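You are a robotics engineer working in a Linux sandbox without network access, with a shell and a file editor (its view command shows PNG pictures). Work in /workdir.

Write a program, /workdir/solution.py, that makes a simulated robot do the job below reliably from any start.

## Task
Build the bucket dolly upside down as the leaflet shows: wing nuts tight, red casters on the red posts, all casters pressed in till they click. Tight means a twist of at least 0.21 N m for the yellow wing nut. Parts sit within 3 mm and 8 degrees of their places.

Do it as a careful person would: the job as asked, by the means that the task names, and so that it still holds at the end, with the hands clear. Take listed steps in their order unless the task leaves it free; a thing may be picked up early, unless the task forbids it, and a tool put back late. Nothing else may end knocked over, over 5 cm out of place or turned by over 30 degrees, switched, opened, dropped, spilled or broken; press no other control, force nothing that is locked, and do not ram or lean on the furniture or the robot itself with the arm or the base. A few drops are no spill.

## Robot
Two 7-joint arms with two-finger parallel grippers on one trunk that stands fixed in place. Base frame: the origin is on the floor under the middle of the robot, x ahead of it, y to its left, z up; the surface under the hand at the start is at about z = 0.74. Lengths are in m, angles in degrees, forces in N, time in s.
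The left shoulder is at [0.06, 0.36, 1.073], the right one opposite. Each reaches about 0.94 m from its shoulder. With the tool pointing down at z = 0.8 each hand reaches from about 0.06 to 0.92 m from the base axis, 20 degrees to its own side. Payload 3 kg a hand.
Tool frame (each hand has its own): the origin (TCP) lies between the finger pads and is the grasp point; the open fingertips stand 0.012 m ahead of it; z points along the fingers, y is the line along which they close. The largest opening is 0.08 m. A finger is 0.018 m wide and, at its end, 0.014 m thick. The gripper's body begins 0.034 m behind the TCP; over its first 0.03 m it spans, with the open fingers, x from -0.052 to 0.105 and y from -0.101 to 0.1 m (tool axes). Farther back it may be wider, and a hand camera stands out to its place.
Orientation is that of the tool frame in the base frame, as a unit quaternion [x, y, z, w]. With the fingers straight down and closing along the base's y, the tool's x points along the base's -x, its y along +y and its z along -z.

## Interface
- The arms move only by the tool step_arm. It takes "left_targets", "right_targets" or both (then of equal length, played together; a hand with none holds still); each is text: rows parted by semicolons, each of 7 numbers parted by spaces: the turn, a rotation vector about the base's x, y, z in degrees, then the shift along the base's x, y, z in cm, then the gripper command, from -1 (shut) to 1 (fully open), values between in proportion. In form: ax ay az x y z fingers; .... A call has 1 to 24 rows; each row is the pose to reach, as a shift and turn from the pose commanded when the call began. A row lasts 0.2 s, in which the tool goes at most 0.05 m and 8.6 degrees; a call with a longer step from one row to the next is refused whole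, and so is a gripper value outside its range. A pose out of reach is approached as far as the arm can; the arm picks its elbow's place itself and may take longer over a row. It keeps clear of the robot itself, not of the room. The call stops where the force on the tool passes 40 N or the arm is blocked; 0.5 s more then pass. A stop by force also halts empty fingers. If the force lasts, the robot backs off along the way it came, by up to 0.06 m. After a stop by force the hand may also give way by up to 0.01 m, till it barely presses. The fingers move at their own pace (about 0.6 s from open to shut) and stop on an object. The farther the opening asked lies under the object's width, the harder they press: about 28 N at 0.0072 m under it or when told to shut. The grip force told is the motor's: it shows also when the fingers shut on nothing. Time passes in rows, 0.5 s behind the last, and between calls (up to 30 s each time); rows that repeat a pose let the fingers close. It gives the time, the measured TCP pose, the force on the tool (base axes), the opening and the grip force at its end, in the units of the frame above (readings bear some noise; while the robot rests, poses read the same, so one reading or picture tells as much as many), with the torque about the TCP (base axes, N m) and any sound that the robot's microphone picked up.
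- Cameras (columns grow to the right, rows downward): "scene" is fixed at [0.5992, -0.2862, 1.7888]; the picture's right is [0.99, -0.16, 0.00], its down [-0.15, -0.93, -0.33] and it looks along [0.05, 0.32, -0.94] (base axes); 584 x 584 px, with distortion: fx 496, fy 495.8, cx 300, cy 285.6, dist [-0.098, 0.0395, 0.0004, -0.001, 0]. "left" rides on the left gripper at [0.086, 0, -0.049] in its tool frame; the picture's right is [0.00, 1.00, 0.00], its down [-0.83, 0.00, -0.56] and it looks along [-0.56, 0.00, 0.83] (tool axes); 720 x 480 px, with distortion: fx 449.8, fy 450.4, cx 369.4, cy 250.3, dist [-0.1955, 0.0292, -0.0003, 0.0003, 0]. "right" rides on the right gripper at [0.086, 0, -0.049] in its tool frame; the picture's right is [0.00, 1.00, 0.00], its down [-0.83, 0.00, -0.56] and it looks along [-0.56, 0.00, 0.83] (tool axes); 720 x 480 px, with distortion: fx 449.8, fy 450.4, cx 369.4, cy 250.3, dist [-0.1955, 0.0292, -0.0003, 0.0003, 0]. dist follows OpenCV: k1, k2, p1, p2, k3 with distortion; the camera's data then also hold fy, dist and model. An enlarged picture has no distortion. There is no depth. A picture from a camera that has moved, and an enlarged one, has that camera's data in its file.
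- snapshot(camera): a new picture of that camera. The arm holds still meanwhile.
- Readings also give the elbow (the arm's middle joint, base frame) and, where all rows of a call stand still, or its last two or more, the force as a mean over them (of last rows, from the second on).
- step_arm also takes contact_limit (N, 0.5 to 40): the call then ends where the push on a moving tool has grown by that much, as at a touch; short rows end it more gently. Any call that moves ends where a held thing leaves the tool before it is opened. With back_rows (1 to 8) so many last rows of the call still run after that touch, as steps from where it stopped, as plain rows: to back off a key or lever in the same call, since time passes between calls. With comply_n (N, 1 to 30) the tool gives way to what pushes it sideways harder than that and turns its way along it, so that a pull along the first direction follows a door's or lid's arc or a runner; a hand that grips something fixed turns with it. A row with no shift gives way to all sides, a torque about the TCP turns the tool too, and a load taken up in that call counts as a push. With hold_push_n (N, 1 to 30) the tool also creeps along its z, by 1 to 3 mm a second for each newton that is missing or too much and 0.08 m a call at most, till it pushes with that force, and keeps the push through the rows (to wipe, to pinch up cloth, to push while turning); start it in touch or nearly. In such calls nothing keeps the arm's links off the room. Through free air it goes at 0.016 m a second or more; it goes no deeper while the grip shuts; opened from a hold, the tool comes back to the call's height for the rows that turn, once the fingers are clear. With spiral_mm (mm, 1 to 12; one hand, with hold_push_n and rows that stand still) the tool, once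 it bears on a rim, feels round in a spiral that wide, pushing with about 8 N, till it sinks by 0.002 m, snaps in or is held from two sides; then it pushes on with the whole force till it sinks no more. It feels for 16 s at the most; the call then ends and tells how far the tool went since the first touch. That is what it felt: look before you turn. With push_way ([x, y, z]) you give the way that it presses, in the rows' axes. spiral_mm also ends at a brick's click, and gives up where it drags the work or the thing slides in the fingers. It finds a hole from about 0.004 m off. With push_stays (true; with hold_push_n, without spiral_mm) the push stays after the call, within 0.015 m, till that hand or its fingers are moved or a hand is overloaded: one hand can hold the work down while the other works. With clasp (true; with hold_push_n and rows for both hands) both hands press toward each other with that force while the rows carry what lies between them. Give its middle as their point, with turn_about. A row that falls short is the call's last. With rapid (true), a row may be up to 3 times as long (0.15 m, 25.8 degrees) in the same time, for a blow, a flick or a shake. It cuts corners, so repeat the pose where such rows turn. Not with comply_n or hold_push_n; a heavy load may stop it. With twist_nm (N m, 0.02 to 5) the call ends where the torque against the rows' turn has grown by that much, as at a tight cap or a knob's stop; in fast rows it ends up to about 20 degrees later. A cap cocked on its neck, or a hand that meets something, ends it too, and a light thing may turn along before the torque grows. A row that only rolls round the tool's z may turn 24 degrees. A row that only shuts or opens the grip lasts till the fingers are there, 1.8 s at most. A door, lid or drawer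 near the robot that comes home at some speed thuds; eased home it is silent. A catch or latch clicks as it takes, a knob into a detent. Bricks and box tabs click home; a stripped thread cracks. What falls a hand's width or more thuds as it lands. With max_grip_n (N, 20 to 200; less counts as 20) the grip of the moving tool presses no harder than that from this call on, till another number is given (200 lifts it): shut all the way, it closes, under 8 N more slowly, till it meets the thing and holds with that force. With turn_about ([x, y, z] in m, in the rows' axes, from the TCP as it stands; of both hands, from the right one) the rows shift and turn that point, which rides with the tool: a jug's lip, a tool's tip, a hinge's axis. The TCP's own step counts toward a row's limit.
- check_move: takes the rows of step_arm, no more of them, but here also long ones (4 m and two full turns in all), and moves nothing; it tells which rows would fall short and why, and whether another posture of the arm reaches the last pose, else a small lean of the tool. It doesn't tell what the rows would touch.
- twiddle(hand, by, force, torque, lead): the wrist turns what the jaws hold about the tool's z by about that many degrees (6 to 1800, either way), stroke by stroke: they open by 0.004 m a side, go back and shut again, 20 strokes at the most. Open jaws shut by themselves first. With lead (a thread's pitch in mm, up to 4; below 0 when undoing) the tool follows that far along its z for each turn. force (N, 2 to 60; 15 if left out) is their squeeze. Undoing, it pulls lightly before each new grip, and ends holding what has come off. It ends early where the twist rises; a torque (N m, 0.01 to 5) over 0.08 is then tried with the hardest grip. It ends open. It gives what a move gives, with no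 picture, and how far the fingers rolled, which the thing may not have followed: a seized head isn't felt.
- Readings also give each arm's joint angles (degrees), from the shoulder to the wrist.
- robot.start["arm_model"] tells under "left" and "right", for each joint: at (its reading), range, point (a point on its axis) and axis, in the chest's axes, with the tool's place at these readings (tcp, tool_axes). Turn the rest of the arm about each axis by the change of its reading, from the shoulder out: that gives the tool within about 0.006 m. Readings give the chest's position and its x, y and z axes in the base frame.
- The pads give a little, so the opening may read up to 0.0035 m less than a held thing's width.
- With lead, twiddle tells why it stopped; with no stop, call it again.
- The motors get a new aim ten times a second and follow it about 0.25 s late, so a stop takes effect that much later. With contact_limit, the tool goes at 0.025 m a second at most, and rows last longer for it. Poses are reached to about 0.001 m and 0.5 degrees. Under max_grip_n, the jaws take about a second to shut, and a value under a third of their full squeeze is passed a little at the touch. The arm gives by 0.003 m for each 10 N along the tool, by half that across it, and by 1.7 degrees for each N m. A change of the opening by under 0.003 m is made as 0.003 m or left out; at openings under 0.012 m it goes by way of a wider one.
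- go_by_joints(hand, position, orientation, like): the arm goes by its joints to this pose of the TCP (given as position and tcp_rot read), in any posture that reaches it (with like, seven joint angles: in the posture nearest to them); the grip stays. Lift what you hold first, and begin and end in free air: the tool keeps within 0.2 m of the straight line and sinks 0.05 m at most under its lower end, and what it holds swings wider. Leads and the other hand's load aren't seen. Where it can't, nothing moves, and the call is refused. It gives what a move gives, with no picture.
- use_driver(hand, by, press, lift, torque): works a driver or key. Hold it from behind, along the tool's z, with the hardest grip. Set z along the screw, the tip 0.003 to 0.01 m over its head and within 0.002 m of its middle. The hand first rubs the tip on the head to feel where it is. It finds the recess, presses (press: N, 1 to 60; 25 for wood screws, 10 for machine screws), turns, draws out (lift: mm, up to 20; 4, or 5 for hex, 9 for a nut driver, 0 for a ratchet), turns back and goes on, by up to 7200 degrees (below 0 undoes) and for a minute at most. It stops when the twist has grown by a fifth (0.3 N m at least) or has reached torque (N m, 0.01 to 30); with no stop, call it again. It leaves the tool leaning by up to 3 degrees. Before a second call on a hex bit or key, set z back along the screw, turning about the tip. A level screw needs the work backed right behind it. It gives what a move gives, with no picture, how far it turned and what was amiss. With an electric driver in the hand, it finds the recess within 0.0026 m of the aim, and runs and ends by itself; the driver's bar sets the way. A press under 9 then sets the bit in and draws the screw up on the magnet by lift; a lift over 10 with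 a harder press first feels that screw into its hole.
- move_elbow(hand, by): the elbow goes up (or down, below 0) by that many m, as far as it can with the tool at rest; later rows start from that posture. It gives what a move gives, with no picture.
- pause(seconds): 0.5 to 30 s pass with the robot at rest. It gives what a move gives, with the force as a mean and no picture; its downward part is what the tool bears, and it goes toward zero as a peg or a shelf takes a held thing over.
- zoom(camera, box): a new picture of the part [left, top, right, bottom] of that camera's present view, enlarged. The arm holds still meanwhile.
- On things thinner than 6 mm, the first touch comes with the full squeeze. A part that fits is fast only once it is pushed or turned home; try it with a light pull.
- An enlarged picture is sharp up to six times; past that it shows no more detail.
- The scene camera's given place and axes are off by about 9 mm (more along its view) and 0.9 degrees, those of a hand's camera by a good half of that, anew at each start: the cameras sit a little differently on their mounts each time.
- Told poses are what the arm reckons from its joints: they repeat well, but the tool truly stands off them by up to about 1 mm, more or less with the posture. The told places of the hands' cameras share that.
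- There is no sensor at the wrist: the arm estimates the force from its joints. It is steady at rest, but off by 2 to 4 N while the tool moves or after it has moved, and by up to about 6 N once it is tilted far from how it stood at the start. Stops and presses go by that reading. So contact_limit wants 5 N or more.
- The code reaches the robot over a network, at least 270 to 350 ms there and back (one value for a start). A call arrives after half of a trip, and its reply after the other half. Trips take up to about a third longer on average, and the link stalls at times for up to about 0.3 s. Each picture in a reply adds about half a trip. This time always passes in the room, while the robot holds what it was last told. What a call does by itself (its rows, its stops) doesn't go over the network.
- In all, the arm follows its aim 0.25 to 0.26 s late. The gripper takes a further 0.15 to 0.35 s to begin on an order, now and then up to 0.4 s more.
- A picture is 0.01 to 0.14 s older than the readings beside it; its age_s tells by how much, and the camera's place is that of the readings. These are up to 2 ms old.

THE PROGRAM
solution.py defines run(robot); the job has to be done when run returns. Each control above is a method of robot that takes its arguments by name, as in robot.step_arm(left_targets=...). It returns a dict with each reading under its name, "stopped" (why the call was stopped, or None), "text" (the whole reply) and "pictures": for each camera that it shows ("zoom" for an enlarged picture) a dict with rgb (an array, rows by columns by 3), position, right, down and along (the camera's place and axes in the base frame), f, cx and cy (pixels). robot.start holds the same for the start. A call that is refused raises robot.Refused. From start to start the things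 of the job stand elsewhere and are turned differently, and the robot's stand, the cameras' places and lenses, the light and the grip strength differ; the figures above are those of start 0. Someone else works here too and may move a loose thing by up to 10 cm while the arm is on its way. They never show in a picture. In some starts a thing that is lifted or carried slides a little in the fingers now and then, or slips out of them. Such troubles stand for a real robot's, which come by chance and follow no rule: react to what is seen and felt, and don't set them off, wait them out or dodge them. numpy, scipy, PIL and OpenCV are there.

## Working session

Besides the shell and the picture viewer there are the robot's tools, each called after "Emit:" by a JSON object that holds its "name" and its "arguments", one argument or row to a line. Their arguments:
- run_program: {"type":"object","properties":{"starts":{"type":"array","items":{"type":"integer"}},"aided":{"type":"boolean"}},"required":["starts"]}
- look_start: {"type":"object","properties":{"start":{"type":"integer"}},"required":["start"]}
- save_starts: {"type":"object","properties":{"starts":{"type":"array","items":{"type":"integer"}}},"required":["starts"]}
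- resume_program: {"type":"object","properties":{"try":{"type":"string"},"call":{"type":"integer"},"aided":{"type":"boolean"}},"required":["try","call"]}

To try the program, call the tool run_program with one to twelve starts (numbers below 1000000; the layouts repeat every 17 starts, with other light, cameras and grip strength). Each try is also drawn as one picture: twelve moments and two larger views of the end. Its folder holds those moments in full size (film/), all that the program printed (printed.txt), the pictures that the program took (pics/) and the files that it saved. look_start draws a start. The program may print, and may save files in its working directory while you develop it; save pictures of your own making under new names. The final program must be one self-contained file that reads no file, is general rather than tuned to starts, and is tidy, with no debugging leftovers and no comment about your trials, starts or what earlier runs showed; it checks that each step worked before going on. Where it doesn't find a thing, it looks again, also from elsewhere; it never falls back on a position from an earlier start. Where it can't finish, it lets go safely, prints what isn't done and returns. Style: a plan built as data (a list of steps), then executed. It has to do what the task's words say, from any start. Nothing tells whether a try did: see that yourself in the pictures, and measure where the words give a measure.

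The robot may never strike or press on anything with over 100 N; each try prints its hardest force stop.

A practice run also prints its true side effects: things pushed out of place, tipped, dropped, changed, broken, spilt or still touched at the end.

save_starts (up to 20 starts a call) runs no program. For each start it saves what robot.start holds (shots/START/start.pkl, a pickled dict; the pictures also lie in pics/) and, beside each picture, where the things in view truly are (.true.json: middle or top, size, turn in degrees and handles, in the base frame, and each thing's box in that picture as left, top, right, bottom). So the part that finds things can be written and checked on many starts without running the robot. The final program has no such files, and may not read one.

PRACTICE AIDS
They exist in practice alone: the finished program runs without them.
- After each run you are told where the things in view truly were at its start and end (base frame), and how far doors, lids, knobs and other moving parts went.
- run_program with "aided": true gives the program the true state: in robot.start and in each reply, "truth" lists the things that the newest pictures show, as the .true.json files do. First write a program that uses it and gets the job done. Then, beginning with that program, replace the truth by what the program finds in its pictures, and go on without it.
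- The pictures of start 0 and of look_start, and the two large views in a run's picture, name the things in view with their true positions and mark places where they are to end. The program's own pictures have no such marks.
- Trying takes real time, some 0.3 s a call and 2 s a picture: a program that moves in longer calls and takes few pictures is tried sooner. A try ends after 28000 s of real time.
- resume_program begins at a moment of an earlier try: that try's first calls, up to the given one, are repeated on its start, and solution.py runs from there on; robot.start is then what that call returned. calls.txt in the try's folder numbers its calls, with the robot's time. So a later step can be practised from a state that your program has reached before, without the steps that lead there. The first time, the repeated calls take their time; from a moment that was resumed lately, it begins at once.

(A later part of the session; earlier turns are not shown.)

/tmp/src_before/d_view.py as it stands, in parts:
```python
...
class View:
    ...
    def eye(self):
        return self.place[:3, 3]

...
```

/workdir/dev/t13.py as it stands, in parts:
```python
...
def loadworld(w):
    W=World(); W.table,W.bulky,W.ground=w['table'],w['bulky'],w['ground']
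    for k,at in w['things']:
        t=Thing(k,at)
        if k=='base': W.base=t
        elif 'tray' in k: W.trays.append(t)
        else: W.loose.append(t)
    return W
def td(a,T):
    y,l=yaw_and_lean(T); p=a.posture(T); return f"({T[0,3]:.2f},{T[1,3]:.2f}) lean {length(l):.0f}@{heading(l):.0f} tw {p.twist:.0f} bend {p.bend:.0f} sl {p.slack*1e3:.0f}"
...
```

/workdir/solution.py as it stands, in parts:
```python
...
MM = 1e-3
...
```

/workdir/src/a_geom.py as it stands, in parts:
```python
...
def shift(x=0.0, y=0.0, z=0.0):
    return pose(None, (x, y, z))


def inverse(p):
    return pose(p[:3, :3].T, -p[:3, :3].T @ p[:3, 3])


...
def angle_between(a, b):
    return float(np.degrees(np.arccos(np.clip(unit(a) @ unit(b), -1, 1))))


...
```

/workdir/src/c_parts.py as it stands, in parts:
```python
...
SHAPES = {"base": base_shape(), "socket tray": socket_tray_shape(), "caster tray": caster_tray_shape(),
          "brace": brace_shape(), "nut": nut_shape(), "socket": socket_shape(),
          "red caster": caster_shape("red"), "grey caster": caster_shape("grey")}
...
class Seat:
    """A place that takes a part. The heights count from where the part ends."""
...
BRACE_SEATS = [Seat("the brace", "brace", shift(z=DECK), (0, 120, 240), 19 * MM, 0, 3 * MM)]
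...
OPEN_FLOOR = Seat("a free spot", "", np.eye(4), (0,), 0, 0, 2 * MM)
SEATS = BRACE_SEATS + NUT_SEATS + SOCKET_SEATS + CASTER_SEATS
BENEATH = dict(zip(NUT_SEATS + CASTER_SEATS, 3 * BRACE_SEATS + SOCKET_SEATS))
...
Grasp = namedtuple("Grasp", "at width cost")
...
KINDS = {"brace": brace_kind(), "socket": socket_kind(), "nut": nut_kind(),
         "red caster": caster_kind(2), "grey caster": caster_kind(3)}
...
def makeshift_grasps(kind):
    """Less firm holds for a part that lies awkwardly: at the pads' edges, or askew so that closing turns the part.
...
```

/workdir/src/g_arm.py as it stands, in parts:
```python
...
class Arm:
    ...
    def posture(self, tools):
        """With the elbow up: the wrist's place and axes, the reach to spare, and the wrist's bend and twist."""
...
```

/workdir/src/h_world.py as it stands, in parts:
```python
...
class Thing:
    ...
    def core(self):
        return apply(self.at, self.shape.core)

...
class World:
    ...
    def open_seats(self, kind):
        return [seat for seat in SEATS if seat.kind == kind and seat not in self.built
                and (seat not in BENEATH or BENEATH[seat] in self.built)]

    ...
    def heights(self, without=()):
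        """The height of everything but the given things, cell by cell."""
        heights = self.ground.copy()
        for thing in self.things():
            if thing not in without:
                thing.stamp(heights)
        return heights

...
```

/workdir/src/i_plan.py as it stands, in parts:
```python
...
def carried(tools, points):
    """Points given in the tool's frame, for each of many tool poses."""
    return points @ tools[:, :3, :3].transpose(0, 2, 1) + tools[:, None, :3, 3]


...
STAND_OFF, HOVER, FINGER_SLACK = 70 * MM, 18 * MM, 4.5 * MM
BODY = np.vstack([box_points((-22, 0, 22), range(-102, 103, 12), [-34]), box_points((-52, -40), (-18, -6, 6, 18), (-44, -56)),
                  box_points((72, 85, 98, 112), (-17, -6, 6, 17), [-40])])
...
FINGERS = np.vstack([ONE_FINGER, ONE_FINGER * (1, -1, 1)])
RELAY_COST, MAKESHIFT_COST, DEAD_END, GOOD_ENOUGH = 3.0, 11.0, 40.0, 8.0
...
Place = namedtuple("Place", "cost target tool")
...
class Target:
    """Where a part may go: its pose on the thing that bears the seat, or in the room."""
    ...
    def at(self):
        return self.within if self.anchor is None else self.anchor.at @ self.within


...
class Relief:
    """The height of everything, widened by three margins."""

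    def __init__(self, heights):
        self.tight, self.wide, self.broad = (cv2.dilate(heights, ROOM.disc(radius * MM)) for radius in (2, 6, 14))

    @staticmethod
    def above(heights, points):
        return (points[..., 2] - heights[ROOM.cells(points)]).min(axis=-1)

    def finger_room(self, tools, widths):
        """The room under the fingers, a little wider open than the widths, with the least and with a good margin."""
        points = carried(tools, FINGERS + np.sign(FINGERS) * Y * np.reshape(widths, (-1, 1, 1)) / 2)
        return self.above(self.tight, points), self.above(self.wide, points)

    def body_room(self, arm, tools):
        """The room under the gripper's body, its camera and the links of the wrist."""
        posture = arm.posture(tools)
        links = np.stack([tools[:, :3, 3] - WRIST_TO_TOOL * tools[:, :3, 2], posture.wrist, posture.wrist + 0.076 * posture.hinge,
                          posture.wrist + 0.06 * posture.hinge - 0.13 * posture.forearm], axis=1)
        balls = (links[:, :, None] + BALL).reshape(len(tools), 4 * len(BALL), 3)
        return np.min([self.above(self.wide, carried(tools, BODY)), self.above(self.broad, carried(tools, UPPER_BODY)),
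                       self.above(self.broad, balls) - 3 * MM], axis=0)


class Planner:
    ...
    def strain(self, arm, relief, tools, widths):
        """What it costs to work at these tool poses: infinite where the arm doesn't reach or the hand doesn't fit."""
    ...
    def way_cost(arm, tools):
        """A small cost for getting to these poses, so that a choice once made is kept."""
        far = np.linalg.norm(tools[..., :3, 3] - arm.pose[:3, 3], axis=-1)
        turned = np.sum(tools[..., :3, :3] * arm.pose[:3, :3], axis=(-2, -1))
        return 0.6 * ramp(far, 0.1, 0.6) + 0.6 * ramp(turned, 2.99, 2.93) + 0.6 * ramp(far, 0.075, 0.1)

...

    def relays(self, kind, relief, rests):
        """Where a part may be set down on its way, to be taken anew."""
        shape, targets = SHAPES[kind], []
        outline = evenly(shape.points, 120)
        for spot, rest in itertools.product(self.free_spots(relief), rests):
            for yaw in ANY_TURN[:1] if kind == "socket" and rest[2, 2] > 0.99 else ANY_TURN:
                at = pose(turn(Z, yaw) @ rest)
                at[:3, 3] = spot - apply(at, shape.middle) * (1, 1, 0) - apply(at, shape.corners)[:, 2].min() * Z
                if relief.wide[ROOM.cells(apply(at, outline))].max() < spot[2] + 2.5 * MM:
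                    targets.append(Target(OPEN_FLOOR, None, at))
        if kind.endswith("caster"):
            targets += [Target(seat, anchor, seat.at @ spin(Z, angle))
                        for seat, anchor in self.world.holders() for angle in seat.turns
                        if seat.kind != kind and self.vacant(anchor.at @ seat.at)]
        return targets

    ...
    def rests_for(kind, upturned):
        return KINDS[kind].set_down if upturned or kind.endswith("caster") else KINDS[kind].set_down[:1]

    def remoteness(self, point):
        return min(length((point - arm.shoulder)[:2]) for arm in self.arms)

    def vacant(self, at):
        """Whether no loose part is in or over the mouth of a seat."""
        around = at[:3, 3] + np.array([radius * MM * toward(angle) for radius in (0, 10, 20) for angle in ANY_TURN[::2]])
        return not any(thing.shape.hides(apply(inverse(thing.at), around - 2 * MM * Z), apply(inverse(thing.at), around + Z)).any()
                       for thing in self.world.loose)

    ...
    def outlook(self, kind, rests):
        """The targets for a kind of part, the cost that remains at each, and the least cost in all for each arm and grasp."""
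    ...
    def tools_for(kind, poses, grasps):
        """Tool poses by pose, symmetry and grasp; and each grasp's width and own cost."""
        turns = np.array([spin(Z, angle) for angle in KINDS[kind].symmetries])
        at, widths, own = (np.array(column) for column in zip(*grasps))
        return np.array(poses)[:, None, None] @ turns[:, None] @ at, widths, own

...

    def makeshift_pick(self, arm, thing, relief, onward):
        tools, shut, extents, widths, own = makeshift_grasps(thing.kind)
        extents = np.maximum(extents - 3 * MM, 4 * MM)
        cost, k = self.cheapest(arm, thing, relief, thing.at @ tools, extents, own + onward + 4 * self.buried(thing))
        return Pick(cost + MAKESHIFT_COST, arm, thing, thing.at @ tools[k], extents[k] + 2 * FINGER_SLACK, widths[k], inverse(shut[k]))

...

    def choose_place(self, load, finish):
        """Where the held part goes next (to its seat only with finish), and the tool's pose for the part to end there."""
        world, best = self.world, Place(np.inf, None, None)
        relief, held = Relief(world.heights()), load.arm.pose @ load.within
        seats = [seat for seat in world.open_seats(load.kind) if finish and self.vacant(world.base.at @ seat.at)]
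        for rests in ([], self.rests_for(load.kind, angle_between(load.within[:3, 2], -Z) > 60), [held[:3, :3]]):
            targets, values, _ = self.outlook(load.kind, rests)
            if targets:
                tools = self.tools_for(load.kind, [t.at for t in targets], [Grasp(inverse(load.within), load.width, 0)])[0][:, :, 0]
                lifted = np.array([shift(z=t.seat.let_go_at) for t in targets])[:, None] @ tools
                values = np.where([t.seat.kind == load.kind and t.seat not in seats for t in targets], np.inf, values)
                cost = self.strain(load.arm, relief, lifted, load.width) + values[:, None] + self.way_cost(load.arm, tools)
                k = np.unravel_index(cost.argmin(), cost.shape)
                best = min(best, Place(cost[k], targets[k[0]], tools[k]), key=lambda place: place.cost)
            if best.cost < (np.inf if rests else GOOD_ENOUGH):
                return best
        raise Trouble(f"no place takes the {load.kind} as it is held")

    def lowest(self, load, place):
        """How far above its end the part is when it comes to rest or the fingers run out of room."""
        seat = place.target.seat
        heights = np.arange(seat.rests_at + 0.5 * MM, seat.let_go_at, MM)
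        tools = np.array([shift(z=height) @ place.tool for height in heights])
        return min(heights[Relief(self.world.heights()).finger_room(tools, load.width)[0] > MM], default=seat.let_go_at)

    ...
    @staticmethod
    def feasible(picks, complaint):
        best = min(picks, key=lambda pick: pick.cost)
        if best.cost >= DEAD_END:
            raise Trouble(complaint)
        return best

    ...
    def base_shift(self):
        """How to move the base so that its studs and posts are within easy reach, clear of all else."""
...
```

```bash
cd /workdir; python - <<'E'
def sub(f,a,b):
    s=open(f).read(); assert s.count(a)==1,(f,a,s.count(a)); open(f,'w').write(s.replace(a,b))
f='src/c_parts.py'
sub(f,'''SEATS = BRACE_SEATS +''','''LAST_RESORT = Seat("a free spot", "", np.eye(4), (0,), 15 * MM, 0, 20 * MM)
SEATS = BRACE_SEATS +''')
f='src/i_plan.py'
sub(f,'def relays(self, kind, relief, rests):','def relays(self, kind, relief, rests, floor=OPEN_FLOOR):')
sub(f,'Target(OPEN_FLOOR, None, at)','Target(floor, None, at)')
s=open(f).read()
a=s.index('    def choose_place('); b=s.index('    def lowest(')
s=s[:a]+'''    def best_place(self, load, relief, targets, values):
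        if not targets:
            return Place(np.inf, None, None)
        tools = self.tools_for(load.kind, [t.at for t in targets], [Grasp(inverse(load.within), load.width, 0)])[0][:, :, 0]
        lifted = np.array([shift(z=t.seat.let_go_at) for t in targets])[:, None] @ tools
        cost = self.strain(load.arm, relief, lifted, load.width) + np.reshape(values, (-1, 1)) + self.way_cost(load.arm, tools)
        k = np.unravel_index(cost.argmin(), cost.shape)
        return Place(cost[k], targets[k[0]], tools[k])

    def choose_place(self, load, finish):
        """Where the held part goes next (to its seat only with finish), and the tool's pose for the part to end there."""
        world, relief = self.world, Relief(self.world.heights())
        seats = [seat for seat in world.open_seats(load.kind) if finish and self.vacant(world.base.at @ seat.at)]
        rests = self.rests_for(load.kind, angle_between(load.within[:3, 2], -Z) > 60)
        for relay_rests, limit in (([], GOOD_ENOUGH), (rests, np.inf)):
            targets, values, _ = self.outlook(load.kind, relay_rests)
            barred = [t.seat.kind == load.kind and t.seat not in seats for t in targets]
            place = self.best_place(load, relief, targets, np.where(barred, np.inf, values))
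            if place.cost < limit:
                return place
        targets = self.relays(load.kind, relief, [(load.arm.pose @ load.within)[:3, :3]], LAST_RESORT)
        targets = [target for target in targets if target.anchor is None]
        places = [self.best_place(load, relief, targets, [10 * self.remoteness(t.at[:3, 3]) for t in targets])]
        return self.feasible(places, f"no place takes the {load.kind} as it is held")

'''+s[b:]
s=s.replace('''    def feasible(picks, complaint):
        best = min(picks, key=lambda pick: pick.cost)''','''    def feasible(choices, complaint):
        best = min(choices, key=lambda choice: choice.cost)''')
s=s.replace('''        extents = np.maximum(extents - 3 * MM, 4 * MM)
''','''        extents, own = np.maximum(extents - 3 * MM, 4 * MM), own + self.set_down_costs(thing.kind)
''')
s=s.replace('''    def makeshift_pick(''','''    @staticmethod
    @functools.cache
    def set_down_costs(kind):
        """For each makeshift grasp, how hard it is to lay the part on a bare table with it."""
        _, shut, _, widths, _ = makeshift_grasps(kind)
        costs = [np.full(len(shut), 5.0)]
        for rest in KINDS[kind].set_down:
            up = rest[2] @ shut[:, :3]
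            fingers = (up[:, :3] @ FINGERS.T).min(axis=1) - np.abs(up[:, 1]) * widths / 2
            room = np.minimum(fingers, (up[:, :3] @ BODY[::2].T).min(axis=1) - 3 * MM) + up[:, 3] - (SHAPES[kind].corners @ rest[2]).min()
            costs.append(np.where(room > 0, (np.degrees(np.arccos(np.clip(-up[:, 2], -1, 1))) / 30) ** 2, np.inf))
        return np.min(costs, axis=0)

    def makeshift_pick(''')
open(f,'w').write(s)
E
cd dev; export OMP_NUM_THREADS=1; cat > t14.py <<'E'
from t13 import *
for s in sys.argv[1:]:
  for sh in(0,1):
    W=loadworld(pickle.load(open(f'/workdir/dev/world{s}.pkl','rb'))); arms=[Arm(Fake,'left'),Arm(Fake,'right')]
    P=Planner(W,arms); m=P.base_shift(); W.base.at=shift(*m*sh)@W.base.at; a=arms[1]
    th=max((t for t in W.loose if 'caster' in t.kind),key=lambda t:t.core[0])
    rel=Relief(W.heights([th])); t=time.time(); T,shut,ext,w,own=makeshift_grasps(th.kind); T=th.at@T; ext=np.maximum(ext-.003,.004)
    ok=(-T[:,2,2]>.47)&(a.posture(T).slack>-.002); T,ext,w,own=T[ok],ext[ok],w[ok],own[ok]; p=a.posture(T); f=rel.finger_room(T,ext)[0]; b=rel.body_room(a,T); bw=rel.above(rel.wide,carried(T,BODY)); b2=rel.body_room(a,T@shift(z=-STAND_OFF))
    ok=(f>0)&(p.bend>5)&(abs(p.twist)<158)&(bw>0); print(s,sh,ok.sum())
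    for k in np.flatnonzero(ok)[np.argsort(-np.minimum(p.slack,b)[ok])][:5]: print(f"  w{w[k]*1e3:.0f} ext {ext[k]*1e3:.0f} own {own[k]:.1f} f {f[k]*1e3:.1f} body {b[k]*1e3:.1f} {bw[k]*1e3:.1f} {b2[k]*1e3:.1f} z {T[k,2,3]:.3f}",td(a,T[k]))
E
python t14.py 2 14
```

```text
2 0 19
  w61 ext 63 own 4.4 f 10.9 body 5.4 5.4 16.0 z 0.775 (0.95,-0.31) lean 48@-2 tw -138 bend 7 sl 4
  w61 ext 58 own 2.8 f 2.8 body 2.1 2.5 -6.8 z 0.765 (0.94,-0.31) lean 51@-20 tw -86 bend 16 sl 7
  w61 ext 58 own 2.0 f 7.4 body 1.9 7.0 -2.5 z 0.770 (0.95,-0.31) lean 51@-20 tw -85 bend 18 sl 4
  w61 ext 58 own 2.8 f 8.2 body 3.5 7.9 -0.6 z 0.771 (0.95,-0.31) lean 51@-20 tw -84 bend 19 sl 2
  w61 ext 68 own 3.5 f 9.2 body 4.2 4.2 20.3 z 0.774 (0.95,-0.31) lean 48@-2 tw -136 bend 9 sl 2
2 1 19
  w61 ext 58 own 2.8 f 4.4 body -11.1 11.8 48.2 z 0.767 (0.94,-0.31) lean 41@-23 tw -96 bend 30 sl -0
  w61 ext 58 own 2.8 f 0.7 body -14.9 8.1 44.8 z 0.764 (0.94,-0.31) lean 41@-23 tw -96 bend 29 sl 0
  w61 ext 63 own 4.4 f 10.9 body -19.7 5.4 16.0 z 0.775 (0.95,-0.31) lean 48@-2 tw -138 bend 7 sl 4
  w61 ext 68 own 3.5 f 9.2 body -22.9 4.2 20.3 z 0.774 (0.95,-0.31) lean 48@-2 tw -136 bend 9 sl 2
  w61 ext 58 own 1.9 f 10.4 body -44.0 10.0 3.1 z 0.773 (0.95,-0.31) lean 51@-20 tw -81 bend 22 sl -1
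14 0 1
  w61 ext 58 own 4.0 f 2.2 body -36.3 10.3 -3.7 z 0.771 (0.95,-0.28) lean 45@1 tw -147 bend 16 sl -2
14 1 1
  w61 ext 58 own 4.0 f 2.2 body -9.5 10.3 31.0 z 0.771 (0.95,-0.28) lean 45@1 tw -147 bend 16 sl -2
```

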